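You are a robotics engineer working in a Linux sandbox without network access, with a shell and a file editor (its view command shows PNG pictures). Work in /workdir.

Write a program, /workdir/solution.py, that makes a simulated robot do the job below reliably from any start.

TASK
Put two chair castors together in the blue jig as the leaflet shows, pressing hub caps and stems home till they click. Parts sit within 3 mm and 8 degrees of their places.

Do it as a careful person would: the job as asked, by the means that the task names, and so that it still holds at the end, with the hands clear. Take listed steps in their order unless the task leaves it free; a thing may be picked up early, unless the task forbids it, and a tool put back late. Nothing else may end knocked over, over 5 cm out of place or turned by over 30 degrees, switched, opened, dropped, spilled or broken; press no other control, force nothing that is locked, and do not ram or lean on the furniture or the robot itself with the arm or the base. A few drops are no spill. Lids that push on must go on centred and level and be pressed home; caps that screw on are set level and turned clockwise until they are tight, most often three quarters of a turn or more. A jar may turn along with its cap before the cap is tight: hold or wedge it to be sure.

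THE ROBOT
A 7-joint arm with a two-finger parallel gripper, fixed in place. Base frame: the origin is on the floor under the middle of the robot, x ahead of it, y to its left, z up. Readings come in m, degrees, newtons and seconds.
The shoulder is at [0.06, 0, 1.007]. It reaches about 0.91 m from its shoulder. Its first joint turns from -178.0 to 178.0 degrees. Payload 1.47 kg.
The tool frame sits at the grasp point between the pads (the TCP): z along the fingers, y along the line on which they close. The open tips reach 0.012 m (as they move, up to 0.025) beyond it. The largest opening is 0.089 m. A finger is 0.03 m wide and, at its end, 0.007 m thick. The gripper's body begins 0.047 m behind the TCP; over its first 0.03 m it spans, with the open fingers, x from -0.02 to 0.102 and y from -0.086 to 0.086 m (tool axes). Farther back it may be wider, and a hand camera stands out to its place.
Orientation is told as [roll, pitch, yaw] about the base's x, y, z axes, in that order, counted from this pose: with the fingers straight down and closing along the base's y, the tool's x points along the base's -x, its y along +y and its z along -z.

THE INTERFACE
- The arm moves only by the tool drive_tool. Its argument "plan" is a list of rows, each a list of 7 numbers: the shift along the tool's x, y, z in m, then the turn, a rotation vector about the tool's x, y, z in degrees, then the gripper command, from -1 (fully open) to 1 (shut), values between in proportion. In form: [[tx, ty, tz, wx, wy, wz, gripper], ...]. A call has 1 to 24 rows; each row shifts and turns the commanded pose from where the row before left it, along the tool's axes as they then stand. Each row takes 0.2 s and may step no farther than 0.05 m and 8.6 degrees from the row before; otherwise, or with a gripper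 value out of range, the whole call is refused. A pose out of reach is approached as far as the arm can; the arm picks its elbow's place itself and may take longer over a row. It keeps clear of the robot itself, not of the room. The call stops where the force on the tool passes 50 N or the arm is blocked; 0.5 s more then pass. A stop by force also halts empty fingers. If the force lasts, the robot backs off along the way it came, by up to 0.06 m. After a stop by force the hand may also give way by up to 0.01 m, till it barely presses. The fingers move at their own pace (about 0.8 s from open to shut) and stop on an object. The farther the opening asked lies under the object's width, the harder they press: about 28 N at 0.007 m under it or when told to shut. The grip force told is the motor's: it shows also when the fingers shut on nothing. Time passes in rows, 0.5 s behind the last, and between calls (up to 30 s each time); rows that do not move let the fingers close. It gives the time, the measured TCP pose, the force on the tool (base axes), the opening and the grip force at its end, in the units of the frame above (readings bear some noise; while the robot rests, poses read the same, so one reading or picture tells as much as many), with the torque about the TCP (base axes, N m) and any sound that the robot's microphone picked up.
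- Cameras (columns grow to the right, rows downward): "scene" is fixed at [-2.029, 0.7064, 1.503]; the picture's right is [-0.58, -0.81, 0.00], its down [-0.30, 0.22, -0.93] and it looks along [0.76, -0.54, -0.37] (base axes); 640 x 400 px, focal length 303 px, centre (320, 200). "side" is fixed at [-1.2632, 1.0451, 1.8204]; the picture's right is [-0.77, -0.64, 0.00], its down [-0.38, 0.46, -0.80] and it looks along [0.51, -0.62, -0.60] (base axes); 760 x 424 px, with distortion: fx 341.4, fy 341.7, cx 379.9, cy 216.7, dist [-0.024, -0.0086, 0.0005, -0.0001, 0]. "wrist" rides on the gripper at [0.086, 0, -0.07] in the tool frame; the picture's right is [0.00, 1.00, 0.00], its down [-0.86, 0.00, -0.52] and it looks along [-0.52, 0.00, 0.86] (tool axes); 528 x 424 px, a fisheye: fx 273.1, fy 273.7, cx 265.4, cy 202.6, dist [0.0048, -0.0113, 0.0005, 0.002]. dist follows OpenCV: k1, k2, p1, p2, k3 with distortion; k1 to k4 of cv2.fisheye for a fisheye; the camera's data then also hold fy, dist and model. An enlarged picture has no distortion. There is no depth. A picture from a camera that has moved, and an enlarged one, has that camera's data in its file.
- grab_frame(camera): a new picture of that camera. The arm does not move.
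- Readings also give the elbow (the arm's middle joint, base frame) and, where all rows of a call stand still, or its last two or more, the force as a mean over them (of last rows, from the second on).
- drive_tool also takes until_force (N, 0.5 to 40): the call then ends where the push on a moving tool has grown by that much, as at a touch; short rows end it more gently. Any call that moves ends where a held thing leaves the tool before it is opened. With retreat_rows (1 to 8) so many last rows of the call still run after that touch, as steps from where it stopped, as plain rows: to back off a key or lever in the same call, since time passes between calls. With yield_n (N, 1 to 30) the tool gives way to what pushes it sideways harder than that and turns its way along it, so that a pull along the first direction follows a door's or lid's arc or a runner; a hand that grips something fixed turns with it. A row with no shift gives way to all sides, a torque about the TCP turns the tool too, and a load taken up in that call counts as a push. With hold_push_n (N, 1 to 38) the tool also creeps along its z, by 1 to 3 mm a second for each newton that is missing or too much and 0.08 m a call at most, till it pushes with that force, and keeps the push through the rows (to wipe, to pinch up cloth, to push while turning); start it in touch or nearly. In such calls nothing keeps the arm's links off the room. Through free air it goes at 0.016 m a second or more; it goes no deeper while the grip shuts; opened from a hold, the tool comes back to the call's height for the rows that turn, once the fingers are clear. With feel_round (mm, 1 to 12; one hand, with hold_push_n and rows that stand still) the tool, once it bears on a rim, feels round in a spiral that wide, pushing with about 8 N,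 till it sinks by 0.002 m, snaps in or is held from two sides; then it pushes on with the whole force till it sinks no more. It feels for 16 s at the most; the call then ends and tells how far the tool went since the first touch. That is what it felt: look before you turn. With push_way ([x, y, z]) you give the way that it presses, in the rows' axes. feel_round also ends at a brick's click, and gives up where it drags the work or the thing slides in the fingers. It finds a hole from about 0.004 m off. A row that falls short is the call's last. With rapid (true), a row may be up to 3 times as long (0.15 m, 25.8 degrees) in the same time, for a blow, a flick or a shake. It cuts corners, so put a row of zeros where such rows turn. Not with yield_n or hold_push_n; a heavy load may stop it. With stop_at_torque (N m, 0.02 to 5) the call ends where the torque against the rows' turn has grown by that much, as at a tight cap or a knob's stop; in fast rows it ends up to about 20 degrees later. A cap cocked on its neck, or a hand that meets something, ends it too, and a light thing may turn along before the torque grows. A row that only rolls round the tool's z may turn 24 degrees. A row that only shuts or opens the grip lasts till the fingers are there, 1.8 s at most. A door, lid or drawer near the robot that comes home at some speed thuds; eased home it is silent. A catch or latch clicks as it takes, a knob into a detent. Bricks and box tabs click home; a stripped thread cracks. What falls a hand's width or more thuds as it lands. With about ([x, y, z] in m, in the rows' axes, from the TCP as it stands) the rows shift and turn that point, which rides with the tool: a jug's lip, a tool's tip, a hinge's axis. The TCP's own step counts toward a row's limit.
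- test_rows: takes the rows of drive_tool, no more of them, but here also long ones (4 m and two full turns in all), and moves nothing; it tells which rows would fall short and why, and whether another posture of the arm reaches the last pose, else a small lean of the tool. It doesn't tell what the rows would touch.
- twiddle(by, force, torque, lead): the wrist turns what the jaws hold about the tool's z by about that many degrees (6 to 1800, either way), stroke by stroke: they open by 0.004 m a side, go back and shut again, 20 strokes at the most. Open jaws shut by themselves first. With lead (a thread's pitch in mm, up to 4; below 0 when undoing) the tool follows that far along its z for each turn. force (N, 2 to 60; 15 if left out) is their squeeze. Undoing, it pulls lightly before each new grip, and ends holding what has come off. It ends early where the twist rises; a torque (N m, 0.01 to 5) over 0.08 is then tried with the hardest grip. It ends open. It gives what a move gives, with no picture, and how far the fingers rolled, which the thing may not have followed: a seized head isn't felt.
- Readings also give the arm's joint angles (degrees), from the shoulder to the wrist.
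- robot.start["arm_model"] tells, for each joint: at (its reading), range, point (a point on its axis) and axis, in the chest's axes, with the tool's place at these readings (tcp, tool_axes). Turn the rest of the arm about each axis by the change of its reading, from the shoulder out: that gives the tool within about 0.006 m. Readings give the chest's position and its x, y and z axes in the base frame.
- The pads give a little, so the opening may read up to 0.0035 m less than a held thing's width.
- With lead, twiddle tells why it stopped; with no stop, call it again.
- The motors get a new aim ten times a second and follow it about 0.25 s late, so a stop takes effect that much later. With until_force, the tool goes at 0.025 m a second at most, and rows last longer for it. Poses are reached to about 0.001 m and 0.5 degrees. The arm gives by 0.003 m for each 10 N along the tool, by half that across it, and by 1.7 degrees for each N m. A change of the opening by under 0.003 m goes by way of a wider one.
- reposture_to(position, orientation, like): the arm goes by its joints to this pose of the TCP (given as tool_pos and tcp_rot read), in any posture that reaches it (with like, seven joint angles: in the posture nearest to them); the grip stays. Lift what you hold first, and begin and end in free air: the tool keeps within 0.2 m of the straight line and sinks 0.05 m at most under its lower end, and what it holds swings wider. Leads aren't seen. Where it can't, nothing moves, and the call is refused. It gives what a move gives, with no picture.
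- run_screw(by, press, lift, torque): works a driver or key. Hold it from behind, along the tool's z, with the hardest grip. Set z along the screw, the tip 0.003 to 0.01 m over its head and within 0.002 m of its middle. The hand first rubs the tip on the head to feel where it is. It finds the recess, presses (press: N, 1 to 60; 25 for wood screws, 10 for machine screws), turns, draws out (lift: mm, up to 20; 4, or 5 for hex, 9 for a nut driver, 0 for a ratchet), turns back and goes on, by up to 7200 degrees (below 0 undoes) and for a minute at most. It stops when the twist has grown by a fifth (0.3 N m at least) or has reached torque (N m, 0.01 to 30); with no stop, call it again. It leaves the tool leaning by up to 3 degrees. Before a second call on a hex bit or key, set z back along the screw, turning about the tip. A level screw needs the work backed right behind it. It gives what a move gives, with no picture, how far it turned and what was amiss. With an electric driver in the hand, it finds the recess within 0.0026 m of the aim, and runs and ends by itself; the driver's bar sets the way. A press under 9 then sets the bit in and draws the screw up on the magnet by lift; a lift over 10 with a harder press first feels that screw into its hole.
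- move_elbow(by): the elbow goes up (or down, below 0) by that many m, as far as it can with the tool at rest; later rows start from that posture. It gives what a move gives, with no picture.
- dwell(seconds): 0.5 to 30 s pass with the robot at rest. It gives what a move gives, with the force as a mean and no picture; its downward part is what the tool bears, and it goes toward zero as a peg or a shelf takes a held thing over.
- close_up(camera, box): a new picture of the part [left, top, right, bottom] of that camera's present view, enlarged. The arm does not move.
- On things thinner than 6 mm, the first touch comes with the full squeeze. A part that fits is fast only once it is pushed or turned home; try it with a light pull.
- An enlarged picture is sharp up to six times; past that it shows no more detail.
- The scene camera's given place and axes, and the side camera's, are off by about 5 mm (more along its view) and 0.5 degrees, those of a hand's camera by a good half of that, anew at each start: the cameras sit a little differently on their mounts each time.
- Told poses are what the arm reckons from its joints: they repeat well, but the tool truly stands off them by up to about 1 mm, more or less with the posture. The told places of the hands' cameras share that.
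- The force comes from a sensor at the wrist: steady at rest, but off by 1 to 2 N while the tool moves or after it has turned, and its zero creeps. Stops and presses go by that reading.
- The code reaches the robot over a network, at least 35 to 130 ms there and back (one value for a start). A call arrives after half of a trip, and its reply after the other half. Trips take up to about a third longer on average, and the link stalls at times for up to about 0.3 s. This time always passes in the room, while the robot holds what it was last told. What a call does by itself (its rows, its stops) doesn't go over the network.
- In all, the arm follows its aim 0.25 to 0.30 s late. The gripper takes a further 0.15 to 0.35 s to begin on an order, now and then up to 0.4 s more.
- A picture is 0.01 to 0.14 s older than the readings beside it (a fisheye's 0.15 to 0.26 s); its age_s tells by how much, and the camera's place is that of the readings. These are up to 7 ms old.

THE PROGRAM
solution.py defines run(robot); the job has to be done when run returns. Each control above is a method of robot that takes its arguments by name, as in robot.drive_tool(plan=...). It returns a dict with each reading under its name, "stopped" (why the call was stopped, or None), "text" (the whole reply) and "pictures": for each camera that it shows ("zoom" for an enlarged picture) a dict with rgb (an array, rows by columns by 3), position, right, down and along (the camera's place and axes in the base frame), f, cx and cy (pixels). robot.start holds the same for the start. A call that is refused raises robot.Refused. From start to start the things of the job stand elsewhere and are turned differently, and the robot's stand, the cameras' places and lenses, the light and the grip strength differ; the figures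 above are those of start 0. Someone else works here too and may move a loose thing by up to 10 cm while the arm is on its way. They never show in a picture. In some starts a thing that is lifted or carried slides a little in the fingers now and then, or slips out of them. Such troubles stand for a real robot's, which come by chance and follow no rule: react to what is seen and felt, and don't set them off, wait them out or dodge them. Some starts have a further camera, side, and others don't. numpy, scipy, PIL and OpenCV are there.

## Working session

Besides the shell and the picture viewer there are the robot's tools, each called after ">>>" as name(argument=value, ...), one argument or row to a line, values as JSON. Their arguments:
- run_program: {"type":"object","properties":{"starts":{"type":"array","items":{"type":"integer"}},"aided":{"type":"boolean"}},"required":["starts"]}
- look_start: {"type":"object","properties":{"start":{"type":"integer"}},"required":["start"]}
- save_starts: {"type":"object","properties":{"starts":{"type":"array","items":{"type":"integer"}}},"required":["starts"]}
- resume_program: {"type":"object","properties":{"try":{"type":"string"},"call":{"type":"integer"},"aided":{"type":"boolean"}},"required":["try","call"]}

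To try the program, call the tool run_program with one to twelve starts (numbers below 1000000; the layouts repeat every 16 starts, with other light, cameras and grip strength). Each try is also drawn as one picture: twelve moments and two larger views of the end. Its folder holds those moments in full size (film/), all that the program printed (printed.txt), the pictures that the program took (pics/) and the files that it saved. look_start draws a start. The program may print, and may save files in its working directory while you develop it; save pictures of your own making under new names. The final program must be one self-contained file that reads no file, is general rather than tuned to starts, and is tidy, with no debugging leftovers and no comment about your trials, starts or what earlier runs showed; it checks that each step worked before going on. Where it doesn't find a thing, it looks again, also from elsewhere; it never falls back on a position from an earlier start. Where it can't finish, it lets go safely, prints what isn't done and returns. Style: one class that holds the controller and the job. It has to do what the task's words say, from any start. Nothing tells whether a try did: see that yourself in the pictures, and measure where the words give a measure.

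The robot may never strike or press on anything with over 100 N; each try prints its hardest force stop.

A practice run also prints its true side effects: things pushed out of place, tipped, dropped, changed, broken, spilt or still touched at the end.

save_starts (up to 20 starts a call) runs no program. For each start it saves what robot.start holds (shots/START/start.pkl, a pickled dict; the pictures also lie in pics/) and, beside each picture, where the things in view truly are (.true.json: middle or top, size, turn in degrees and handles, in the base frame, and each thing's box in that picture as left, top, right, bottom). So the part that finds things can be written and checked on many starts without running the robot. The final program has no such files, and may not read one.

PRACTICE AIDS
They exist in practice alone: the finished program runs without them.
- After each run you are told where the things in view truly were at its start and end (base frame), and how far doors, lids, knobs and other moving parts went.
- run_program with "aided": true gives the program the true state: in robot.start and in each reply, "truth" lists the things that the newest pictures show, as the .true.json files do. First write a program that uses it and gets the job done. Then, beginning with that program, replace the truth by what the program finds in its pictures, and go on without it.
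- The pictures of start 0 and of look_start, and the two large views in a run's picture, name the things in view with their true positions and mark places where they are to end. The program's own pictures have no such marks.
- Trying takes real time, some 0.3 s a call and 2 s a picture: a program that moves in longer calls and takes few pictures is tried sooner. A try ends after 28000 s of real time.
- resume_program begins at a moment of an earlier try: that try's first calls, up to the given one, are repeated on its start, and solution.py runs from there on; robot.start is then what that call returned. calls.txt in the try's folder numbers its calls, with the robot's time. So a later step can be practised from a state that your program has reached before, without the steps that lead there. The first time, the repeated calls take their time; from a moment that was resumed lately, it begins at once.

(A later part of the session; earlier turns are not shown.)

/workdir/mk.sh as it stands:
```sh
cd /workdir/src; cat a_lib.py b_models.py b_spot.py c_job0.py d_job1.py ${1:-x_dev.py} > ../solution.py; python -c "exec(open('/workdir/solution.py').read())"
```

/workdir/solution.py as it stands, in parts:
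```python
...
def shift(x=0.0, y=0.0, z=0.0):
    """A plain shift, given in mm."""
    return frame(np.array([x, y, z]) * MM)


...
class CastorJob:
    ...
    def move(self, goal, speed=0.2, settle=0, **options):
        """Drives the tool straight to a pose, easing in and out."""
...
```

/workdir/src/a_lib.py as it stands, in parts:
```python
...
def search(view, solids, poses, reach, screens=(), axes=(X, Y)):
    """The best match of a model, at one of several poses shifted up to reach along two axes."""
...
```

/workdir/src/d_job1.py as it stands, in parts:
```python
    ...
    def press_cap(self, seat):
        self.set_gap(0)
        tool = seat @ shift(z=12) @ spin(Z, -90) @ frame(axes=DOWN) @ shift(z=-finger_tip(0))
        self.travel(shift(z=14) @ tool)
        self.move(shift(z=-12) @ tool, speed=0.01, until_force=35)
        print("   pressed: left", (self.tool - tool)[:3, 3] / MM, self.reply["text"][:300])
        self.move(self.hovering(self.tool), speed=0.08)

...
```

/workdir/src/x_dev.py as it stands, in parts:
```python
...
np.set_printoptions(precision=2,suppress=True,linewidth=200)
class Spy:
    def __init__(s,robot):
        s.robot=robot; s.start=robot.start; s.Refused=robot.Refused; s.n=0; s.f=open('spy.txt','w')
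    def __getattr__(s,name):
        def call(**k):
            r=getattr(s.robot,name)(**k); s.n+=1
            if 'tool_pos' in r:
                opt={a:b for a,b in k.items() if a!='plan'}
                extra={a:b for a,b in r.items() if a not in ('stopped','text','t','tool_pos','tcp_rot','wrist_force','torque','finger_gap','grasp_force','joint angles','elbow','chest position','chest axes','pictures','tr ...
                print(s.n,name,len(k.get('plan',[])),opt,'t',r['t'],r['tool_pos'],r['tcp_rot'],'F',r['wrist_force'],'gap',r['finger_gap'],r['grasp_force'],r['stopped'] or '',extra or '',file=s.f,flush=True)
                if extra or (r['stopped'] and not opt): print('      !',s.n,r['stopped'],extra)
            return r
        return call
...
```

```bash
cd /workdir; grep -v '^      !' runs/012_start13/printed.txt | grep -v -E '^(tool_pos|tcp_rot|torque|finger_gap|grasp_force|joint|elbow|chest)' | cut -c1-170; grep -E "heard" runs/012_start13/spy.txt | sed 's/"joints allow.*\]\, //' | cut -c1-250
```

```text
[ 1.97 -1.04  5.14  0.14 -0.08 -0.   -0.08 -2.02 -4.95 -0.    0.    0.03] [0.91 0.79 0.75 0.67 0.74 0.77 0.6  0.81]
axle t=59
  call 40
   measure axle [-102.4  -85.9  -16. ] low 0.5 tilt 0.0 q 0.92
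   grip merit 17.2 room 14.6 12.5 yaw -90 tilt 0 open 20 end -90
   measure axle [-102.4  -85.9  -16. ] low 0.1 tilt 0.0 q 0.87
   picked: miss [-0.2   0.71 -0.34] gap 7.9 [0.2, -0.2, 0.0]
   hold [-0.3  -0.01  0.07 -0.1  -0.72 -0.01] q 0.78 gap 7.9
   lowered: left [-0.28 -0.06  0.13] [0.0, -0.2, -0.1] None
   inspect [-0.04  0.14  0.21] [-0.11  0.1  -0.01] q 0.93
axle t=94
  call 64
   measure axle [-237.2 -107.3  -16. ] low 0.7 tilt 0.0 q 0.80
   grip merit 17.2 room 20.1 12.5 yaw -90 tilt 0 open 20 end -90
   measure axle [-237.5 -107.1  -16. ] low -0.4 tilt 0.0 q 0.42
   picked: miss [-0.37 -0.23 -0.44] gap 7.9 [-0.1, 0.0, 0.1]
   hold [-0.42  0.01  0.15 -0.06 -0.56 -0.  ] q 0.68 gap 7.9
   lowered: left [-0.39 -0.3  -0.05] [0.0, -0.1, -0.3] None
   inspect [ 0.09 -0.18  0.15] [-0.16  0.07 -0.01] q 0.94
wheel t=128
  call 88
   measure wheel [293.8  -0.7 -16. ] low -0.5 tilt 0.0 q 0.96
   grip merit 16.3 room 33.0 19.9 yaw 0 tilt 0 open 67 end -90
   measure wheel [293.8  -0.7 -16. ] low -0.1 tilt 0.0 q 0.89
   picked: miss [-0.57  0.64 -0.72] gap 54.4 [0.2, -0.1, 0.1]
   hold [-0.52  0.04  0.46  0.01  0.24 -0.  ] q 0.83 gap 54.4
   lowered: left [-0.04 -0.43  0.34] [-0.2, 0.0, -0.2] None
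   inspect [ 0.21  0.41 -0.3 ] [ 0.22 -0.06  0.  ] q 0.88
wheel t=169
  call 113
   measure wheel [ 303.8 -173.2  -16. ] low -0.6 tilt 0.0 q 0.96
   grip merit 16.3 room 33.0 19.9 yaw 0 tilt 0 open 67 end -90
   measure wheel [ 303.8 -173.2  -16. ] low -0.8 tilt 0.0 q 0.46
   picked: miss [-0.13 -0.27  0.18] gap 54.7 [0.1, 0.0, 0.2]
   hold [-0.32  0.06  0.4  -0.04  0.18  0.  ] q 0.80 gap 54.7
   lowered: left [ 0.18 -0.59 -0.3 ] [-0.3, 0.2, 0.1] None
   inspect [ 0.54 -0.05 -0.28] [ 0.16 -0.1   0.02] q 0.88
body t=210
  call 137
   measure body [-220.     2.1    6.5] low 13.9 tilt 0.0 q 0.77
   grip merit 17.0 room 9.0 15.4 yaw -90 tilt 0 open 65 end -90
   measure body [-220.     2.1    6.5] low 14.2 tilt 0.0 q 0.78
   picked: miss [-0.91  0.1   0.33] gap 53.3 [0.1, -0.1, 0.2]
   hold [-0.71 -0.    0.67  0.2   0.26  0.08] q 0.77 gap 53.3
   lowered: left [-0.15 -0.55  0.5 ] [0.0, 0.1, -0.4] None
   inspect [ 0.38 -0.04  0.39] [ 0.05 -0.22 -0.37] q 0.82
body t=245
  call 161
   measure body [186.9 -99.2   6.5] low 13.9 tilt 0.0 q 0.74
   grip merit 17.1 room 9.0 15.4 yaw -90 tilt 0 open 65 end -90
   measure body [186.8 -99.1   6.5] low 13.9 tilt 0.0 q 0.69
   picked: miss [-0.77  0.67  0.63] gap 53.3 [0.0, -0.1, 0.2]
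   hold [-0.33 -0.01  0.6   0.04  0.31  0.03] q 0.78 gap 53.3
   lowered: left [ 0.28 -0.36 -0.44] [0.0, 0.1, -0.4] None
   inspect [-0.02  0.53  0.13] [ 0.05 -0.19 -0.1 ] q 0.85
disc t=282
  call 185
   measure disc [ -62.4 -181.     4. ] low 19.0 tilt 0.0 q 0.88
   grip merit 12.3 room 6.5 1.5 yaw -45 tilt 0 open 42 end -180
   measure disc [ -62.4 -180.9    4. ] low 19.3 tilt 0.0 q 0.84
   picked: miss [0.91 0.23 0.06] gap 28.8 [0.0, 0.0, 0.0]
   hold [-0.35 -0.04  0.03 -0.02  0.51 -0.  ] q 0.89 gap 28.8
   lowered: left [-0.3   0.2   0.39] [0.1, 0.1, -0.1] None
   inspect [ 0.13 -0.37  1.  ] [-0.09  0.02  0.  ] q 0.88
disc t=320
  call 208
   measure disc [  61.7 -180.8    4. ] low 19.7 tilt 0.0 q 0.92
   grip merit 12.3 room 6.5 1.5 yaw -135 tilt 0 open 42 end -180
   measure disc [  61.7 -180.9    4. ] low 20.2 tilt 0.0 q 0.79
   picked: miss [-0.35 -0.55 -0.64] gap 28.8 [0.0, 0.1, 0.0]
   hold [-0.03  0.05  0.03  0.03  0.11 -0.  ] q 0.87 gap 28.8
   lowered: left [-0.29  0.6   0.71] [-0.1, 0.0, -0.1] None
   inspect [-0.56 -0.21  0.9 ] [-0.11  0.02 -0.01] q 0.90
wheel t=358
  call 231
   measure wheel [-266.9 -194.1  -16. ] low -0.3 tilt 0.0 q 0.93
   grip merit 16.6 room 20.5 23.6 yaw -150 tilt 0 open 67 end -90
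   measure wheel [-266.9 -194.2  -16. ] low -0.3 tilt 0.0 q 0.71
   picked: miss [-0.16  0.36 -0.72] gap 54.0 [-0.2, -0.1, 0.2]
   hold [-0.28  0.06  0.3   0.04  0.25 -0.  ] q 0.79 gap 54.0
   lowered: left [-0.35  0.08 -0.33] [0.0, 0.1, -0.2] None
   inspect [-0.39  0.18 -0.28] [ 0.26 -0.09 -0.06] q 0.86
wheel t=394
  call 254
   measure wheel [-176.8 -133.2  -16. ] low -0.6 tilt 0.0 q 0.86
   grip merit 17.2 room 8.6 23.6 yaw -90 tilt 0 open 67 end -90
   measure wheel [-176.8 -133.3  -16. ] low 0.1 tilt 0.0 q 0.74
   picked: miss [-0.45 -0.55  0.68] gap 54.4 [-0.1, 0.0, -0.1]
   hold [-0.32  0.06  0.42 -0.    0.19  0.  ] q 0.80 gap 54.4
   lowered: left [ 0.09 -0.56  0.69] [-0.4, 0.1, -0.2] None
   inspect [-0.39  0.16 -0.26] [ 0.31 -0.13 -0.08] q 0.87
cap t=429
  call 279
   measure cap [  -1.1 -226.8  -16. ] low -0.5 tilt 0.0 q 0.99
   grip merit 17.2 room 7.3 7.1 yaw -90 tilt 0 open 34 end -90
   measure cap [  -1.1 -226.7  -16. ] low -0.6 tilt 0.0 q 0.92
   picked: miss [-0.6   0.11 -0.25] gap 21.6 [0.1, 0.0, 0.1]
   hold [-0.76  0.05  0.54 -0.01  0.49  0.  ] q 0.83 gap 21.6
   lowered: left [-0.06  0.11  1.16] [-0.2, -0.3, 2.1] None
   pressed: left [0.96 1.84 0.25] t: 464.4
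wrist_force: [-3.4, -5.2, 18.7]
   inspect [-0.44  0.6   0.39] [ 0.17 -0.04 -0.02] q 0.96
cap t=470
  call 309
   measure cap [-43.8 -80.  -16. ] low -0.6 tilt 0.0 q 0.97
   grip merit 12.3 room 1.9 7.1 yaw -90 tilt 6 open 34 end -90
   measure cap [-43.8 -80.  -16. ] low -0.7 tilt 0.0 q 0.85
   picked: miss [ 0.39 -0.05  0.32] gap 22.0 [0.0, 0.0, 0.1]
   hold [-0.36  0.04  0.6  -0.02  0.35 -0.02] q 0.82 gap 22.0
   lowered: left [-0.49 -0.16  0.98] [0.2, -0.3, 2.1] None
   pressed: left [2.3  1.28 0.05] t: 505.2
wrist_force: [-2.3, -2.8, 18.1]
   inspect [-0.44  0.4   0.26] [ 0.13 -0.02 -0.02] q 0.96
stem t=511
  call 339
   measure stem [-105.1 -160.2   12. ] low 19.7 tilt 0.0 q 0.75
   grip merit 17.2 room 8.9 21.0 yaw -90 tilt 0 open 23 end -90
   measure stem [-105.2 -160.1   12. ] low 19.2 tilt 0.0 q 0.72
   picked: miss [-0.8   0.44  0.76] gap 10.8 [0.0, 0.2, 0.0]
   hold [-0.26 -0.29  0.69 -0.    0.36 -0.82] q 0.69 gap 10.8
   stem: left [ 0.41  1.49 -2.19] t: 539.8
wrist_force: [-7.4, -10.4, 3.3]
   inspect [ 0.15  0.82 -0.17] [-0.01 -0.    0.45] q 0.75
stem t=546
  call 364
   measure stem [ 104.8 -159.5   12. ] low 19.5 tilt 0.0 q 0.67
   grip merit 17.2 room 8.9 21.0 yaw -90 tilt 0 open 23 end -90
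   measure stem [ 104.7 -159.8   12. ] low 20.2 tilt 0.0 q 0.61
   picked: miss [-0.23 -0.65  0.36] gap 10.8 [-0.2, 0.0, 0.4]
   hold [-0.42  0.5   0.72  0.    0.18  0.72] q 0.62 gap 10.8
   stem: left [ 0.77  1.42 -2.14] t: 574.9
wrist_force: [-7.7, -9.4, 4.0]
   inspect [ 0.39  0.89 -0.1 ] [-0.05 -0.    0.63] q 0.84
real 427 cpu 59
304 drive_tool 16 {'until_force': 35} t 464.4 [0.3325, 0.5306, 0.8301] [-0.3, 0.3, -135.0] F [-3.4, -5.2, 18.7] gap 0.0 22.4  {'heard': 'snap'}
334 drive_tool 15 {'until_force': 35} t 505.2 [0.4186, 0.4451, 0.8299] [-0.1, -0.1, -135.2] F [-2.3, -2.8, 18.1] gap 0.0 22.2  {'heard': 'snap'}
359 drive_tool 19 {'until_force': 30} t 539.8 [0.2792, 0.4491, 0.7874] [0.3, -1.1, -135.4] F [-7.4, -10.4, 3.3] gap 0.0108 28.0  {'heard': 'snap'}
384 drive_tool 18 {'until_force': 30} t 574.9 [0.3645, 0.3644, 0.787] [0.1, -1.2, -134.6] F [-7.7, -9.4, 4.0] gap 0.0108 28.0  {'heard': 'snap'}
```

View /workdir/runs/012_start13/film.png

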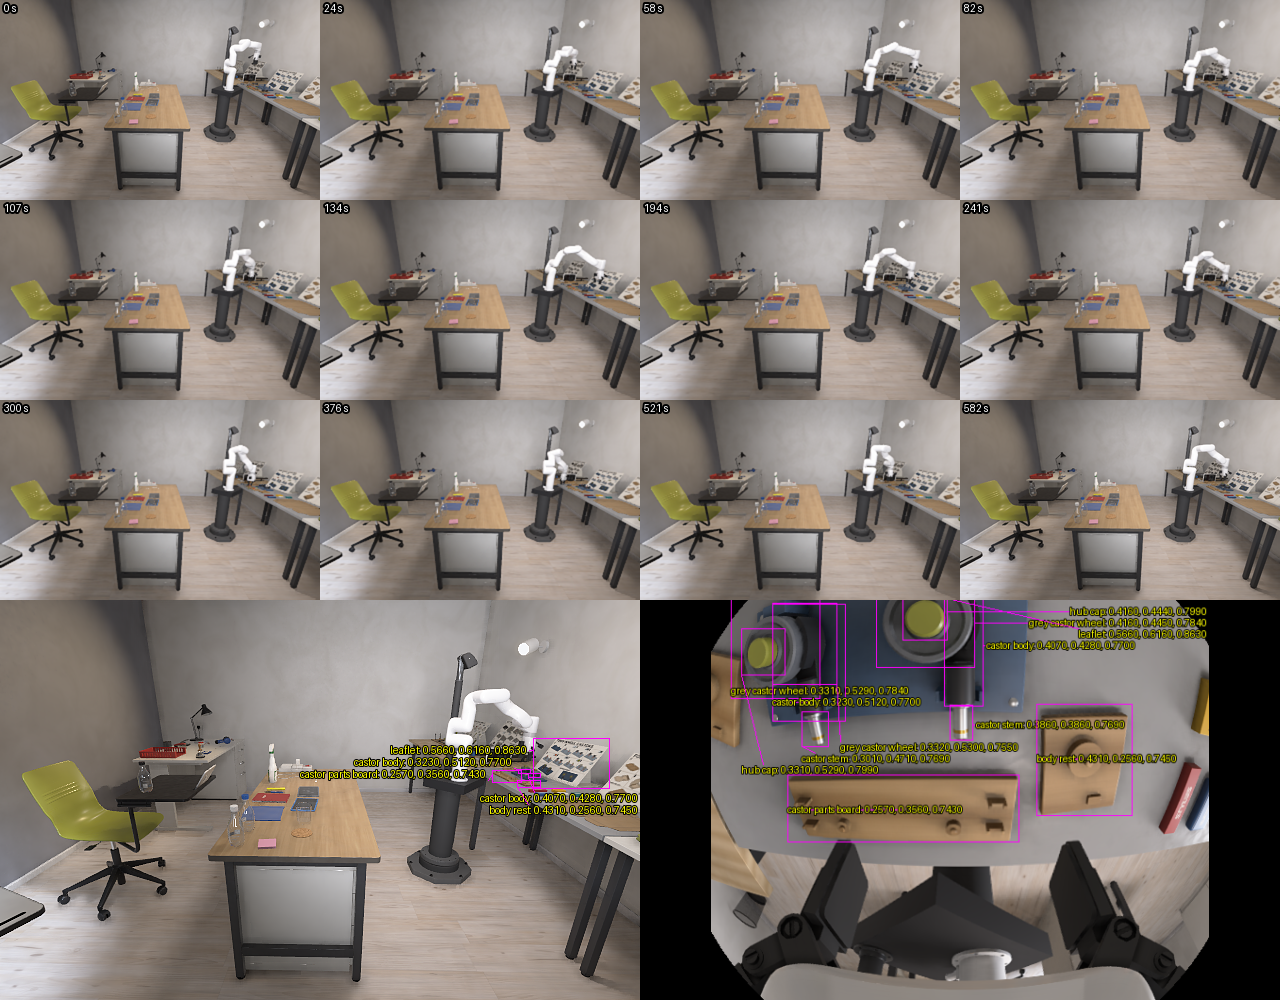

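```bash
cd /workdir; python - <<'E'
s=open('src/x_dev.py').read()
s=s.replace("'pictures','truth')}","'pictures','truth','mean force',\"joints allow a turn about the tool's z of\")}")
s=s.replace("class Spy:","""import builtins
_log=open('log.txt','w')
def print(*a,**k):
    if 'file' in k: builtins.print(*a,**k)
    else: builtins.print(*a,file=_log,flush=True)
class Spy:""")
open('src/x_dev.py','w').write(s)
s=open('src/d_job1.py').read()
s=s.replace('self.reply["text"][:300])','self.reply["wrist_force"], self.reply.get("heard"))')
s=s.replace("self.move(shift(z=-12) @ tool, speed=0.01, until_force=35)","self.move(shift(z=-6) @ tool, speed=0.01, until_force=35)")
open('src/d_job1.py','w').write(s)
E
sed -i 's#python -c "exec(open(./workdir/solution.py.).read())"#cd /tmp; python -c "exec(open(\x27/workdir/solution.py\x27).read())"#' mk.sh; cat mk.sh; bash mk.sh
```

```text
cd /workdir/src; cat a_lib.py b_models.py b_spot.py c_job0.py d_job1.py ${1:-x_dev.py} > ../solution.py; cd /tmp; python -c "exec(open('/workdir/solution.py').read())"
```

>>> run_program(
  starts=[0,1,2,3,4,5,6,7],
)

```text
start 0: the program ran to its end; ended at 638 s after 415 calls; force stops 0; side effects: none; picture: runs/013_start0/film.png
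truly, at the start (base frame, m): castor axle middle [0.088, 0.564, 0.759], turned -103.0 degrees; grey castor wheel middle [0.159, 0.616, 0.739], turned -40.0 degrees; grey castor wheel middle [0.089, 0.655, 0.739], turned 135.0 degrees; castor body middle [0.222, 0.703, 0.757], turned -45.0 degrees; brake disc middle [0.245, 0.488, 0.752], turned -42.0 degrees; castor axle middle [0.276, 0.37, 0.759], turned -28.0 degrees; grey castor wheel middle [0.478, 0.316, 0.739], turned 136.0 degrees; grey castor wheel middle [0.546, 0.277, 0.739], turned 48.0 degrees; castor body middle [0.539, 0.435, 0.757], turned -42.0 degrees; brake disc middle [0.337, 0.405, 0.752], turned -42.0 degrees; hub cap middle [0.314, 0.744, 0.736], turned -144.0 degrees; castor stem middle [0.224, 0.529, 0.758], turned -42.0 degrees; hub cap middle [0.346, 0.532, 0.736], turned 38.0 degrees; castor stem middle [0.38, 0.388, 0.758], turned -42.0 degrees; castor parts board middle [0.302, 0.458, 0.743], turned -42.0 degrees
truly, at the end (base frame, m): castor axle middle [0.367, 0.635, 0.771], turned -104.0 degrees; grey castor wheel middle [0.449, 0.552, 0.769], turned -39.0 degrees; grey castor wheel middle [0.08, 0.649, 0.739], turned 137.0 degrees; castor body middle [0.358, 0.618, 0.77], turned -45.0 degrees; castor axle middle [0.449, 0.552, 0.772], turned -6.0 degrees; grey castor wheel middle [0.366, 0.636, 0.784], turned 144.0 degrees; grey castor wheel middle [0.367, 0.636, 0.755], turned -41.0 degrees; castor body middle [0.442, 0.534, 0.756], turned -43.0 degrees; hub cap middle [0.454, 0.547, 0.791], turned -129.0 degrees; castor stem middle [0.412, 0.481, 0.75], turned -45.0 degrees; hub cap middle [0.367, 0.635, 0.799], turned -142.0 degrees; castor stem middle [0.336, 0.577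, 0.769], turned -45.0 degrees; castor parts board middle [0.302, 0.458, 0.743], turned -42.0 degrees; body rest middle [0.542, 0.44, 0.745], turned -42.0 degrees; body rest middle [0.225, 0.708, 0.745], turned -45.0 degrees; stylus box middle [0.559, 0.209, 0.738], turned -45.0 degrees

start 1: the program ran to its end; ended at 610 s after 407 calls; force stops 0; side effects: none; picture: runs/013_start1/film.png
truly, at the start (base frame, m): castor axle middle [0.264, 0.445, 0.759], turned 57.0 degrees; grey castor wheel middle [0.123, 0.406, 0.739], turned 16.0 degrees; grey castor wheel middle [0.175, 0.569, 0.739], turned 83.0 degrees; castor body middle [0.283, 0.653, 0.757], turned -51.0 degrees; brake disc middle [0.237, 0.353, 0.752], turned -45.0 degrees; castor axle middle [0.069, 0.447, 0.759], turned 55.0 degrees; grey castor wheel middle [0.395, 0.154, 0.739], turned -132.0 degrees; grey castor wheel middle [0.481, 0.12, 0.739], turned -94.0 degrees; castor body middle [0.539, 0.231, 0.757], turned -46.0 degrees; brake disc middle [0.325, 0.265, 0.752], turned -45.0 degrees; hub cap middle [0.424, 0.213, 0.736], turned -125.0 degrees; castor stem middle [0.218, 0.395, 0.758], turned -45.0 degrees; hub cap middle [0.317, 0.205, 0.736], turned 81.0 degrees; castor stem middle [0.366, 0.246, 0.758], turned -45.0 degrees; castor parts board middle [0.292, 0.32, 0.743], turned -45.0 degrees; body rest middle [0.543, 0.236, 0.745], turned -46.0 degrees
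truly, at the end (base frame, m): castor axle middle [0.451, 0.409, 0.771], turned 54.0 degrees; grey castor wheel middle [0.366, 0.495, 0.787], turned 12.0 degrees; grey castor wheel middle [0.451, 0.409, 0.784], turned 81.0 degrees; castor body middle [0.363, 0.481, 0.772], turned -45.0 degrees; brake disc middle [0.451, 0.409, 0.773], turned -179.0 degrees; castor axle middle [0.332, 0.487, 0.775], turned 46.0 degrees; grey castor wheel middle [0.452, 0.409, 0.755], turned -133.0 degrees; grey castor wheel middle [0.364, 0.497, 0.758], turned -151.0 degrees; castor body middle [0.443, 0.392, 0.77], turned -44.0 degrees; brake disc middle [0.365, 0.495, 0.775], turned -90.0 degrees; hub cap middle [0.451, 0.409, 0.799], turned -125.0 degrees; castor stem middle [0.421, 0.351, 0.769], turned -44.0 degrees; hub cap middle [0.365, 0.493, 0.802], turned 83.0 degrees; castor stem middle [0.341, 0.44, 0.77], turned -45.0 degrees; castor parts board middle [0.292, 0.32, 0.743], turned -45.0 degrees; body rest middle [0.543, 0.236, 0.745], turned -46.0 degrees

start 2: the program ran to its end; ended at 605 s after 398 calls; force stops 0; side effects: none; picture: runs/013_start2/film.png
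truly, at the start (base frame, m): castor axle middle [0.231, 0.708, 0.759], turned 75.0 degrees; grey castor wheel middle [0.06, 0.552, 0.739], turned -45.0 degrees; grey castor wheel middle [-0.02, 0.585, 0.739], turned -148.0 degrees; castor body middle [0.107, 0.656, 0.757], turned -18.0 degrees; brake disc middle [0.121, 0.453, 0.752], turned -42.0 degrees; castor axle middle [0.244, 0.467, 0.759], turned -60.0 degrees; grey castor wheel middle [0.343, 0.224, 0.739], turned 7.0 degrees; grey castor wheel middle [0.444, 0.302, 0.739], turned -120.0 degrees; castor body middle [0.464, 0.434, 0.757], turned -43.0 degrees; brake disc middle [0.214, 0.371, 0.752], turned -42.0 degrees; hub cap middle [0.365, 0.363, 0.736], turned -46.0 degrees; castor stem middle [0.1, 0.494, 0.758], turned -42.0 degrees; hub cap middle [0.315, 0.4, 0.736], turned 167.0 degrees; castor stem middle [0.256, 0.354, 0.758], turned -42.0 degrees; castor parts board middle [0.178, 0.424, 0.743], turned -42.0 degrees; body rest middle [0.468, 0.438, 0.745], turned -43.0 degrees
truly, at the end (base frame, m): castor axle middle [0.345, 0.515, 0.771], turned 76.0 degrees; grey castor wheel middle [0.345, 0.515, 0.784], turned -44.0 degrees; grey castor wheel middle [0.26, 0.6, 0.784], turned -146.0 degrees; castor body middle [0.337, 0.498, 0.77], turned -44.0 degrees; brake disc middle [0.346, 0.515, 0.773], turned -179.0 degrees; castor axle middle [0.261, 0.6, 0.771], turned -60.0 degrees; grey castor wheel middle [0.346, 0.516, 0.755], turned 7.0 degrees; grey castor wheel middle [0.26, 0.6, 0.755], turned -179.0 degrees; castor body middle [0.252, 0.583, 0.77], turned -45.0 degrees; brake disc middle [0.261, 0.6, 0.773], turned -90.0 degrees; hub cap middle [0.345, 0.515, 0.799], turned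 -44.0 degrees; castor stem middle [0.23, 0.542, 0.769], turned -45.0 degrees; hub cap middle [0.261, 0.6, 0.799], turned 153.0 degrees; castor stem middle [0.315, 0.457, 0.769], turned -44.0 degrees; castor parts board middle [0.178, 0.425, 0.743], turned -42.0 degrees; body rest middle [0.468, 0.438, 0.745], turned -43.0 degrees

start 3: the program ran to its end; ended at 164 s after 109 calls; force stops 0; side effects: none; picture: runs/013_start3/film.png
truly, at the start (base frame, m): castor axle middle [0.189, 0.465, 0.759], turned -16.0 degrees; grey castor wheel middle [0.127, 0.634, 0.739], turned -50.0 degrees; grey castor wheel middle [0.066, 0.682, 0.739], turned -41.0 degrees; castor body middle [0.234, 0.766, 0.757], turned -48.0 degrees; brake disc middle [0.202, 0.53, 0.752], turned -45.0 degrees; castor axle middle [0.159, 0.691, 0.759], turned 119.0 degrees; grey castor wheel middle [0.327, 0.313, 0.739], turned -88.0 degrees; grey castor wheel middle [0.465, 0.31, 0.739], turned -154.0 degrees; castor body middle [0.534, 0.432, 0.757], turned -76.0 degrees; brake disc middle [0.289, 0.442, 0.752], turned -45.0 degrees; hub cap middle [0.4, 0.689, 0.736], turned 88.0 degrees; castor stem middle [0.182, 0.571, 0.758], turned -45.0 degrees; hub cap middle [0.39, 0.471, 0.736], turned -40.0 degrees; castor stem middle [0.331, 0.423, 0.758], turned -45.0 degrees; castor parts board middle [0.257, 0.497, 0.743], turned -45.0 degrees; body rest middle [0.539, 0.434, 0.745], turned -76.0 degrees
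truly, at the end (base frame, m): grey castor wheel middle [0.127, 0.634, 0.739], turned -50.0 degrees; grey castor wheel middle [0.066, 0.682, 0.739], turned -41.0 degrees; castor body middle [0.234, 0.766, 0.757], turned -48.0 degrees; brake disc middle [0.202, 0.53, 0.752], turned -45.0 degrees; grey castor wheel middle [0.327, 0.313, 0.739], turned -88.0 degrees; grey castor wheel middle [0.465, 0.31, 0.739], turned -154.0 degrees; castor body middle [0.534, 0.432, 0.757], turned -76.0 degrees; castor stem middle [0.182, 0.571, 0.758], turned -45.0 degrees; phone middle [0.094, 0.873, 0.812], turned 45.0 degrees; body rest middle [0.238, 0.77, 0.745], turned -48.0 degrees; display tablet middle [0.061, 0.907, 0.811], turned 45.0 degrees; device block middle [0.078, 0.89, 0.745], turned -45.0 degrees; castor parts board middle [0.257, 0.497, 0.743], turned -45.0 degrees; lamp head middle [-0.103, 0.936, 0.74], turned -45.0 degrees

start 4: the program ran to its end; ended at 607 s after 390 calls; force stops 0; side effects: none; picture: runs/013_start4/film.png
truly, at the start (base frame, m): castor axle middle [0.13, 0.32, 0.759], turned -118.0 degrees; grey castor wheel middle [0.095, 0.446, 0.739], turned -45.0 degrees; grey castor wheel middle [0.021, 0.507, 0.739], turned -43.0 degrees; castor body middle [0.136, 0.549, 0.757], turned -39.0 degrees; brake disc middle [0.166, 0.353, 0.752], turned -45.0 degrees; castor axle middle [0.035, 0.427, 0.759], turned 164.0 degrees; grey castor wheel middle [0.34, 0.177, 0.739], turned -48.0 degrees; grey castor wheel middle [0.397, 0.115, 0.739], turned 164.0 degrees; castor body middle [0.447, 0.241, 0.757], turned -40.0 degrees; brake disc middle [0.254, 0.265, 0.752], turned -45.0 degrees; hub cap middle [0.287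, 0.359, 0.736], turned -128.0 degrees; castor stem middle [0.147, 0.395, 0.758], turned -45.0 degrees; hub cap middle [0.172, 0.467, 0.736], turned 136.0 degrees; castor stem middle [0.296, 0.246, 0.758], turned -45.0 degrees; body rest middle [0.139, 0.554, 0.745], turned -39.0 degrees; phone middle [0.059, 0.697, 0.812], turned 45.0 degrees
truly, at the end (base frame, m): grey castor wheel middle [0.381, 0.409, 0.784], turned -44.0 degrees; grey castor wheel middle [0.296, 0.494, 0.755], turned 16.0 degrees; castor body middle [0.287, 0.477, 0.77], turned -44.0 degrees; grey castor wheel middle [0.381, 0.409, 0.755], turned -49.0 degrees; grey castor wheel middle [0.296, 0.494, 0.784], turned 104.0 degrees; castor body middle [0.372, 0.392, 0.77], turned -44.0 degrees; hub cap middle [0.296, 0.494, 0.799], turned -128.0 degrees; castor stem middle [0.266, 0.436, 0.769], turned -44.0 degrees; hub cap middle [0.381, 0.409, 0.799], turned 73.0 degrees; castor stem middle [0.351, 0.351, 0.769], turned -44.0 degrees; castor parts board middle [0.221, 0.32, 0.743], turned -45.0 degrees; body rest middle [0.45, 0.245, 0.745], turned -40.0 degrees; leaflet middle [0.48, 0.565, 0.863], turned -49.0 degrees; body rest middle [0.139, 0.554, 0.745], turned -39.0 degrees; stylus box middle [0.488, 0.068, 0.738], turned -45.0 degrees; cable box middle [0.58, 0.16, 0.739], turned -45.0 degrees

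start 5: the program ran to its end; ended at 600 s after 404 calls; force stops 0; side effects: none; picture: runs/013_start5/film.png
truly, at the start (base frame, m): castor axle middle [0.232, 0.361, 0.759], turned 16.0 degrees; grey castor wheel middle [0.094, 0.598, 0.739], turned -69.0 degrees; grey castor wheel middle [-0.037, 0.641, 0.739], turned 12.0 degrees; castor body middle [0.166, 0.72, 0.757], turned -58.0 degrees; brake disc middle [0.166, 0.494, 0.752], turned -45.0 degrees; castor axle middle [0.048, 0.669, 0.759], turned -8.0 degrees; grey castor wheel middle [0.389, 0.348, 0.739], turned -46.0 degrees; grey castor wheel middle [0.4, 0.25, 0.739], turned 150.0 degrees; castor body middle [0.512, 0.483, 0.757], turned -30.0 degrees; brake disc middle [0.254, 0.407, 0.752], turned -45.0 degrees; hub cap middle [0.32, 0.755, 0.736], turned 138.0 degrees; castor stem middle [0.147, 0.536, 0.758], turned -45.0 degrees; hub cap middle [0.525, 0.346, 0.736], turned 9.0 degrees; castor stem middle [0.296, 0.387, 0.758], turned -45.0 degrees; castor parts board middle [0.221, 0.462, 0.743], turned -45.0 degrees; stylus box middle [0.488, 0.209, 0.738], turned -45.0 degrees
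truly, at the end (base frame, m): grey castor wheel middle [0.38, 0.551, 0.78], turned -63.0 degrees; grey castor wheel middle [0.381, 0.551, 0.755], turned 102.0 degrees; castor body middle [0.287, 0.618, 0.77], turned -44.0 degrees; brake disc middle [0.166, 0.494, 0.752], turned -45.0 degrees; grey castor wheel middle [0.296, 0.636, 0.755], turned -46.0 degrees; grey castor wheel middle [0.296, 0.635, 0.784], turned 76.0 degrees; castor body middle [0.372, 0.534, 0.77], turned -44.0 degrees; hub cap middle [0.381, 0.551, 0.799], turned 123.0 degrees; castor stem middle [0.351, 0.492, 0.768], turned -44.0 degrees; hub cap middle [0.296, 0.635, 0.799], turned -81.0 degrees; castor stem middle [0.266, 0.577, 0.769], turned -44.0 degrees; castor parts board middle [0.221, 0.462, 0.743], turned -45.0 degrees; body rest middle [0.514, 0.488, 0.745], turned -30.0 degrees; stylus box middle [0.488, 0.209, 0.738], turned -45.0 degrees; cable box middle [0.58, 0.301, 0.739], turned -45.0 degrees; body rest middle [0.17, 0.723, 0.745], turned -58.0 degrees

start 6: the program ran to its end; ended at 583 s after 389 calls; force stops 0; side effects: none; picture: runs/013_start6/film.png
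truly, at the start (base frame, m): castor axle middle [0.421, 0.417, 0.759], turned -167.0 degrees; grey castor wheel middle [0.125, 0.569, 0.739], turned -61.0 degrees; grey castor wheel middle [0.151, 0.707, 0.739], turned 141.0 degrees; castor body middle [0.284, 0.741, 0.757], turned -18.0 degrees; brake disc middle [0.237, 0.494, 0.752], turned -45.0 degrees; castor axle middle [0.231, 0.436, 0.759], turned 170.0 degrees; grey castor wheel middle [0.427, 0.336, 0.739], turned 44.0 degrees; grey castor wheel middle [0.536, 0.329, 0.739], turned -70.0 degrees; castor body middle [0.573, 0.45, 0.757], turned -58.0 degrees; brake disc middle [0.325, 0.407, 0.752], turned -45.0 degrees; hub cap middle [0.284, 0.425, 0.748], turned 64.0 degrees; castor stem middle [0.218, 0.536, 0.758], turned -45.0 degrees; hub cap middle [0.201, 0.597, 0.736], turned 101.0 degrees; castor stem middle [0.366, 0.387, 0.758], turned -45.0 degrees; castor parts board middle [0.292, 0.462, 0.743], turned -45.0 degrees; body rest middle [0.577, 0.453, 0.745], turned -58.0 degrees
truly, at the end (base frame, m): castor axle middle [0.367, 0.636, 0.771], turned -164.0 degrees; grey castor wheel middle [0.366, 0.636, 0.784], turned -58.0 degrees; grey castor wheel middle [0.451, 0.551, 0.784], turned 144.0 degrees; castor body middle [0.358, 0.619, 0.77], turned -44.0 degrees; grey castor wheel middle [0.452, 0.551, 0.755], turned 43.0 degrees; grey castor wheel middle [0.367, 0.636, 0.755], turned -129.0 degrees; castor body middle [0.443, 0.534, 0.77], turned -44.0 degrees; hub cap middle [0.451, 0.551, 0.799], turned 64.0 degrees; castor stem middle [0.336, 0.577, 0.769], turned -44.0 degrees; hub cap middle [0.367, 0.636, 0.799], turned 100.0 degrees; castor stem middle [0.421, 0.492, 0.769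], turned -44.0 degrees; castor parts board middle [0.292, 0.462, 0.743], turned -45.0 degrees; body rest middle [0.577, 0.453, 0.745], turned -58.0 degrees; leaflet middle [0.652, 0.663, 0.863], turned -42.0 degrees; stylus box middle [0.559, 0.209, 0.738], turned -45.0 degrees; cable box middle [0.651, 0.301, 0.739], turned -45.0 degrees

start 7: the program ran to its end; ended at 478 s after 318 calls; force stops 0; side effects: none; picture: runs/013_start7/film.png
truly, at the start (base frame, m): castor axle middle [0.28, 0.566, 0.759], turned -173.0 degrees; grey castor wheel middle [0.193, 0.582, 0.739], turned -65.0 degrees; grey castor wheel middle [0.085, 0.597, 0.739], turned 154.0 degrees; castor body middle [0.257, 0.667, 0.757], turned -50.0 degrees; brake disc middle [0.272, 0.459, 0.752], turned -45.0 degrees; castor axle middle [0.231, 0.431, 0.759], turned 68.0 degrees; grey castor wheel middle [0.472, 0.293, 0.739], turned 46.0 degrees; grey castor wheel middle [0.538, 0.21, 0.739], turned -86.0 degrees; castor body middle [0.639, 0.394, 0.757], turned -34.0 degrees; brake disc middle [0.36, 0.371, 0.752], turned -45.0 degrees; hub cap middle [0.34, 0.725, 0.736], turned -89.0 degrees; castor stem middle [0.253, 0.501, 0.758], turned -45.0 degrees; hub cap middle [0.405, 0.417, 0.742], turned 148.0 degrees; castor stem middle [0.402, 0.352, 0.758], turned -45.0 degrees
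truly, at the end (base frame, m): castor axle middle [0.487, 0.515, 0.771], turned -172.0 degrees; grey castor wheel middle [0.402, 0.6, 0.784], turned -65.0 degrees; grey castor wheel middle [0.487, 0.515, 0.784], turned -131.0 degrees; castor body middle [0.478, 0.498, 0.769], turned -45.0 degrees; brake disc middle [0.486, 0.515, 0.772], turned 0.0 degrees; castor axle middle [0.402, 0.6, 0.771], turned 67.0 degrees; grey castor wheel middle [0.487, 0.515, 0.755], turned 46.0 degrees; grey castor wheel middle [0.402, 0.6, 0.755], turned -176.0 degrees; castor body middle [0.393, 0.583, 0.769], turned -45.0 degrees; hub cap middle [0.402, 0.6, 0.799], turned -104.0 degrees; castor stem middle [0.253, 0.501, 0.758], turned -45.0 degrees; hub cap middle [0.405, 0.417, 0.742], turned 148.0 degrees; castor stem middle [0.402, 0.352, 0.758], turned -45.0 degrees; castor parts board middle [0.327, 0.426, 0.743], turned -45.0 degrees; body rest middle [0.641, 0.398, 0.745], turned -33.0 degrees; body rest middle [0.261, 0.671, 0.745], turned -49.0 degrees
```

```bash
cd /workdir; f(){ echo "== $1"; sed -n "$2p" runs/013_start$1/log.txt | cut -c1-130; }; f 0 1,32; f 1 1,24; f 3 1,60
```

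```text
== 0
[ 0.34  4.18  1.95 -0.13 -0.21  0.31 -4.43 -4.12  0.03 -0.   -0.   -0.31] [0.89 0.78 0.63 0.69 0.69 0.73 0.8  0.65]
axle t=58
  call 40
   measure axle [-216.5 -237.   -16. ] low 0.8 tilt 0.0 q 0.88
   grip merit 15.4 room 41.2 10.0 yaw -90 tilt 6 open 20 end -90
   measure axle [-216.6 -236.8  -16. ] low -0.7 tilt 0.0 q 0.78
   picked: miss [ 0.14 -0.51 -0.04] gap 7.9 [-0.1, 0.3, -0.2]
   hold [-0.14  0.04  0.17 -0.03 -0.37 -0.04] q 0.69 gap 7.9
   lowered: left [-0.06  0.32  0.12] [0.2, 0.0, -0.5] None
   inspect [-0.27  0.28 -0.01] [-0.26  0.07  0.  ] q 0.81
axle t=96
  call 64
   measure axle [  53.1 -241.   -16. ] low 1.3 tilt 0.0 q 0.91
   grip merit 17.2 room 30.6 12.5 yaw -90 tilt 0 open 20 end -90
   measure axle [  53.2 -240.9  -16. ] low -0.4 tilt 0.0 q 0.47
   picked: miss [ 0.62 -0.88  0.02] gap 7.9 [-0.2, 0.2, 0.2]
   hold [-0.51  0.03 -0.06 -0.03 -0.38  0.  ] q 0.70 gap 7.9
   lowered: left [ 0.02 -0.14  0.26] [0.1, 0.0, -0.5] None
   inspect [ 0.09 -0.26  0.24] [-0.24  0.03 -0.  ] q 0.89
wheel t=130
  call 88
   measure wheel [ 309.8 -116.1  -16. ] low 0.0 tilt 0.0 q 0.91
   grip merit 14.4 room 28.1 18.5 yaw 0 tilt 6 open 67 end -90
   measure wheel [ 309.8 -115.9  -16. ] low 0.1 tilt 0.0 q 0.76
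   picked: miss [-0.49  0.27 -0.57] gap 54.7 [0.2, -0.2, -0.1]
   hold [-0.71 -0.04  0.71 -0.   -0.4  -0.  ] q 0.16 gap 54.7
      ! 108 stopped in row 7: the force on the tool changed by as much as was asked; the commanded pose now lies on the row's line
   lowered: left [0.48 0.31 5.81] [-0.4, -0.5, 0.9] stopped in row 7: the force on the tool changed by as much as was asked; the c
   inspect [0.1  1.02 0.35] [ 0.09 -0.07 -0.03] q 0.79
wheel t=172
  call 113
   measure wheel [-280.7 -171.1  -16. ] low 0.1 tilt 0.0 q 0.78
== 1
[-1.06  2.56  0.05  0.06  0.01 -0.02 -2.93 -1.    1.53  0.   -0.    0.15] [0.91 0.73 0.64 0.64 0.64 0.72 0.65 0.62]
axle t=60
  call 40
   measure axle [-247.9 -232.4  -16. ] low 0.6 tilt 0.0 q 0.80
   grip merit 17.1 room 24.6 12.5 yaw -90 tilt 0 open 20 end -90
   measure axle [-247.7 -232.3  -16. ] low -0.4 tilt 0.0 q 0.70
   picked: miss [0.49 0.18 0.3 ] gap 8.2 [0.1, 0.1, 0.1]
      ! 55 stopped in row 1: the held thing left the tool; the commanded pose is now the measured one {'stopped in row 1': 'the he
   hold [-0.5   0.01 -0.08  0.    0.02  0.  ] q 0.06 gap 0.0
   lowered: left [-0.34  0.36  0.28] [-0.1, -0.1, 0.2] None
   inspect [-0.52  0.91  0.1 ] [0.02 0.23 0.  ] q 0.30
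axle t=99
  call 64
   measure axle [-108.5  -95.5  -16. ] low 0.2 tilt 0.0 q 0.90
   grip merit 17.2 room 18.0 12.5 yaw -90 tilt 0 open 20 end -90
   measure axle [-108.7  -95.8  -16. ] low 0.7 tilt 0.0 q 0.58
   picked: miss [0.71 0.25 0.9 ] gap 8.2 [0.1, 0.2, 0.0]
   hold [-0.11 -0.01 -0.07  0.03 -0.51  0.  ] q 0.77 gap 8.2
   lowered: left [-0.11  0.18  1.07] [-0.4, 0.0, -0.6] None
   inspect [-0.13 -0.01  0.01] [-0.2   0.02  0.  ] q 0.88
wheel t=131
  call 87
   measure wheel [ 274.1 -172.9  -16. ] low -0.5 tilt 0.0 q 0.96
   grip merit 16.5 room 20.7 8.5 yaw -30 tilt 0 open 67 end -90
== 3
[ 1.55  0.91 -3.1   0.26 -0.34  0.37  0.55 -0.04  3.17  0.   -0.   -0.45] [0.91 0.86 0.71 0.72 0.67 0.79 0.69 0.65]
axle t=61
  call 40
   measure axle [ -26.4 -234.6  -16. ] low -0.3 tilt 0.0 q 0.75
   grip merit 13.6 room 22.0 6.8 yaw -90 tilt 12 open 20 end -90
   measure axle [ -26.4 -234.6  -16. ] low -0.6 tilt 0.0 q 0.63
   picked: miss [-0.22  0.22 -0.61] gap 8.0 [-0.1, -0.1, -0.1]
   hold [-0.59  0.21  0.08  0.15 -0.21  0.35] q 0.67 gap 8.0
   lowered: left [ 0.18 -0.47  0.1 ] [0.1, 0.1, -0.2] None
   inspect [0.01 0.04 0.53] [ 0.26  0.09 -0.  ] q 0.84
axle t=97
  call 64
   measure axle [-206.9  -95.3  -16. ] low 0.3 tilt 0.0 q 0.81
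   grip merit 15.4 room 26.2 10.0 yaw -90 tilt 6 open 20 end -90
   measure axle [-206.8  -95.8  -16. ] low 0.5 tilt 0.0 q 0.71
   picked: miss [ 0.31 -0.06  0.24] gap 8.0 [-0.1, 0.1, 0.0]
   hold [-0.42 -0.03  0.02 -0.03 -0.09 -0.03] q 0.66 gap 8.0
   lowered: left [-0.45 -0.    0.13] [-0.1, 0.0, -0.2] None
   inspect [-0.42  0.19  0.59] [ 0.33  0.12 -0.  ] q 0.91
wheel t=130
  call 88
   measure wheel [-267.1 -167.7  -16. ] low -0.6 tilt 0.0 q 0.92
   grip merit 14.6 room 25.8 11.4 yaw -150 tilt 6 open 67 end -75
   measure wheel [-266.9 -168.3  -16. ] low -0.4 tilt 0.0 q 0.25
   measure wheel [-267.3 -167.9  -16. ] low -0.6 tilt 0.0 q 0.91
   grip merit 14.6 room 26.0 11.4 yaw -150 tilt 6 open 67 end -75
   measure wheel [-266.6 -168.2  -16. ] low -2.0 tilt 0.0 q 0.19
   measure wheel [-267.5 -167.9  -16. ] low -0.8 tilt 0.0 q 0.90
   grip merit 14.6 room 25.9 11.4 yaw -150 tilt 6 open 67 end -75
   measure wheel [-266.7 -168.1  -16. ] low -1.7 tilt 0.0 q 0.19
Traceback (most recent call last):
  File "solution.py", line 955, in run
    try: j.work()
         ~~~~~~^^
  File "solution.py", line 921, in work
    self.do_step(name, self.jig @ station @ seat, floor)
    ~~~~~~~~~~~~^^^^^^^^^^^^^^^^^^^^^^^^^^^^^^^^^^^^^^^^
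  File "solution.py", line 952, in do_step
    return super().do_step(*a)
           ~~~~~~~~~~~~~~~^^^^
  File "solution.py", line 906, in do_step
    raise Stuck(name)
<run_path>.Stuck: wheel

real 167 cpu 40
```

```bash
cd /workdir; grep -n -A18 '^disc' runs/013_start5/log.txt | cut -c1-130 | head -24; echo; grep -n -A40 '^cap' runs/013_start7/log.txt | cut -c1-130 | tail -24; for s in 2 4 6; do echo == $s; grep -E 'hold|inspect|lowered|!' runs/013_start$s/log.txt | awk '{printf "%s |", $0} /inspect/{print ""}' | sed -E 's/ +/ /g; s/lowered: //; s/None//g' | cut -c1-200 | python3 -c "
import sys,re
for l in sys.stdin:
    h=[float(x) for x in re.search(r'hold \[(.*?)\]',l).group(1).split()]; q=float(re.search(r'q (\S+)',l).group(1))
    if max(map(abs,h))>1.3 or q<0.6: print(l.strip())"; done
```

```text
59:disc t=290
60-  call 192
61-   measure disc [  61.1 -180.3    4. ] low 20.3 tilt 0.0 q 0.92
62-   grip merit 12.3 room 5.3 1.5 yaw -45 tilt 0 open 42 end 0
63-   measure disc [  61.2 -180.3    4. ] low 20.0 tilt 0.0 q 0.93
64-   picked: miss [-0.02 -0.46  0.65] gap 28.8 [0.0, 0.0, 0.0]
65-   hold [-0.23 -0.02 -0.06  0.02  0.05 -0.  ] q 0.90 gap 28.8
66-   lowered: left [-0.45  0.25 -0.49] [0.1, 0.3, 0.1] None
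67-   inspect [-0.73  0.17  0.9 ] [-0.11  0.02 -0.01] q 0.90
68:disc t=327
69-  call 215
70-   measure disc [ -62.8 -179.9    4. ] low 19.9 tilt 0.0 q 0.90
71-   grip merit 12.3 room 6.5 1.5 yaw -45 tilt 0 open 42 end 0
72-   measure disc [ -63.  -180.3    4. ] low 19.5 tilt 0.0 q 0.38
73-   picked: miss [ 0.1   0.59 -0.45] gap 28.8 [-0.2, 0.0, 0.0]
74-      ! 229 stopped in row 3: the held thing left the tool; the commanded pose is now the measured one {'stopped in row 3': 'th
75-   hold [-0.53 -0.02 -0.07 -0.    0.12  0.  ] q 0.16 gap 0.0
76-      ! 234 stopped in row 8: the force on the tool changed by as much as was asked; the commanded pose now lies on the row's l
77-   lowered: left [ 0.22  0.34 27.79] [-0.2, -0.1, 0.7] stopped in row 8: the force on the tool changed by as much as was asked;
78-   inspect [-0.92  1.99 -0.47] [-0.04 -0.03 -0.  ] q 0.21
79-wheel t=362
80-  call 239
81-   measure wheel [ 275.4 -187.7  -16. ] low -0.3 tilt 0.0 q 0.95
82-   grip merit 16.4 room 50.8 23.6 yaw -15 tilt 0 open 67 end -90

98-   hold [-0.44  0.01  0.16 -0.   -0.04 -0.  ] q 0.68 gap 22.0
99-   lowered: left [ 0.54 -0.1   1.31] [-0.6, -0.4, 2.5] None
100-      ! 309 None {'heard': 'snap'}
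101-   pressed: left [0.56 0.77 0.26] [-1.7, -1.3, 7.6] snap
102-   inspect [0.02 0.5  0.55] [ 0.03 -0.01 -0.  ] q 0.87
103:cap t=473
104-  call 314
105-   measure cap [  61.1 -118.4  -16. ] low 5.5 tilt 0.0 q 0.20
106-Traceback (most recent call last):
107-  File "solution.py", line 955, in run
108-    try: j.work()
109-         ~~~~~~^^
110-  File "solution.py", line 921, in work
111-    self.do_step(name, self.jig @ station @ seat, floor)
112-    ~~~~~~~~~~~~^^^^^^^^^^^^^^^^^^^^^^^^^^^^^^^^^^^^^^^^
113-  File "solution.py", line 952, in do_step
114-    return super().do_step(*a)
115-           ~~~~~~~~~~~~~~~^^^^
116-  File "solution.py", line 902, in do_step
117-    grip = self.pick(max(choice, key=lambda part: part.merit), seat, floor)
118-                     ~~~^^^^^^^^^^^^^^^^^^^^^^^^^^^^^^^^^^^^^
119-ValueError: max() iterable argument is empty
120-
121-real 400 cpu 54
== 2
== 4
== 6
```

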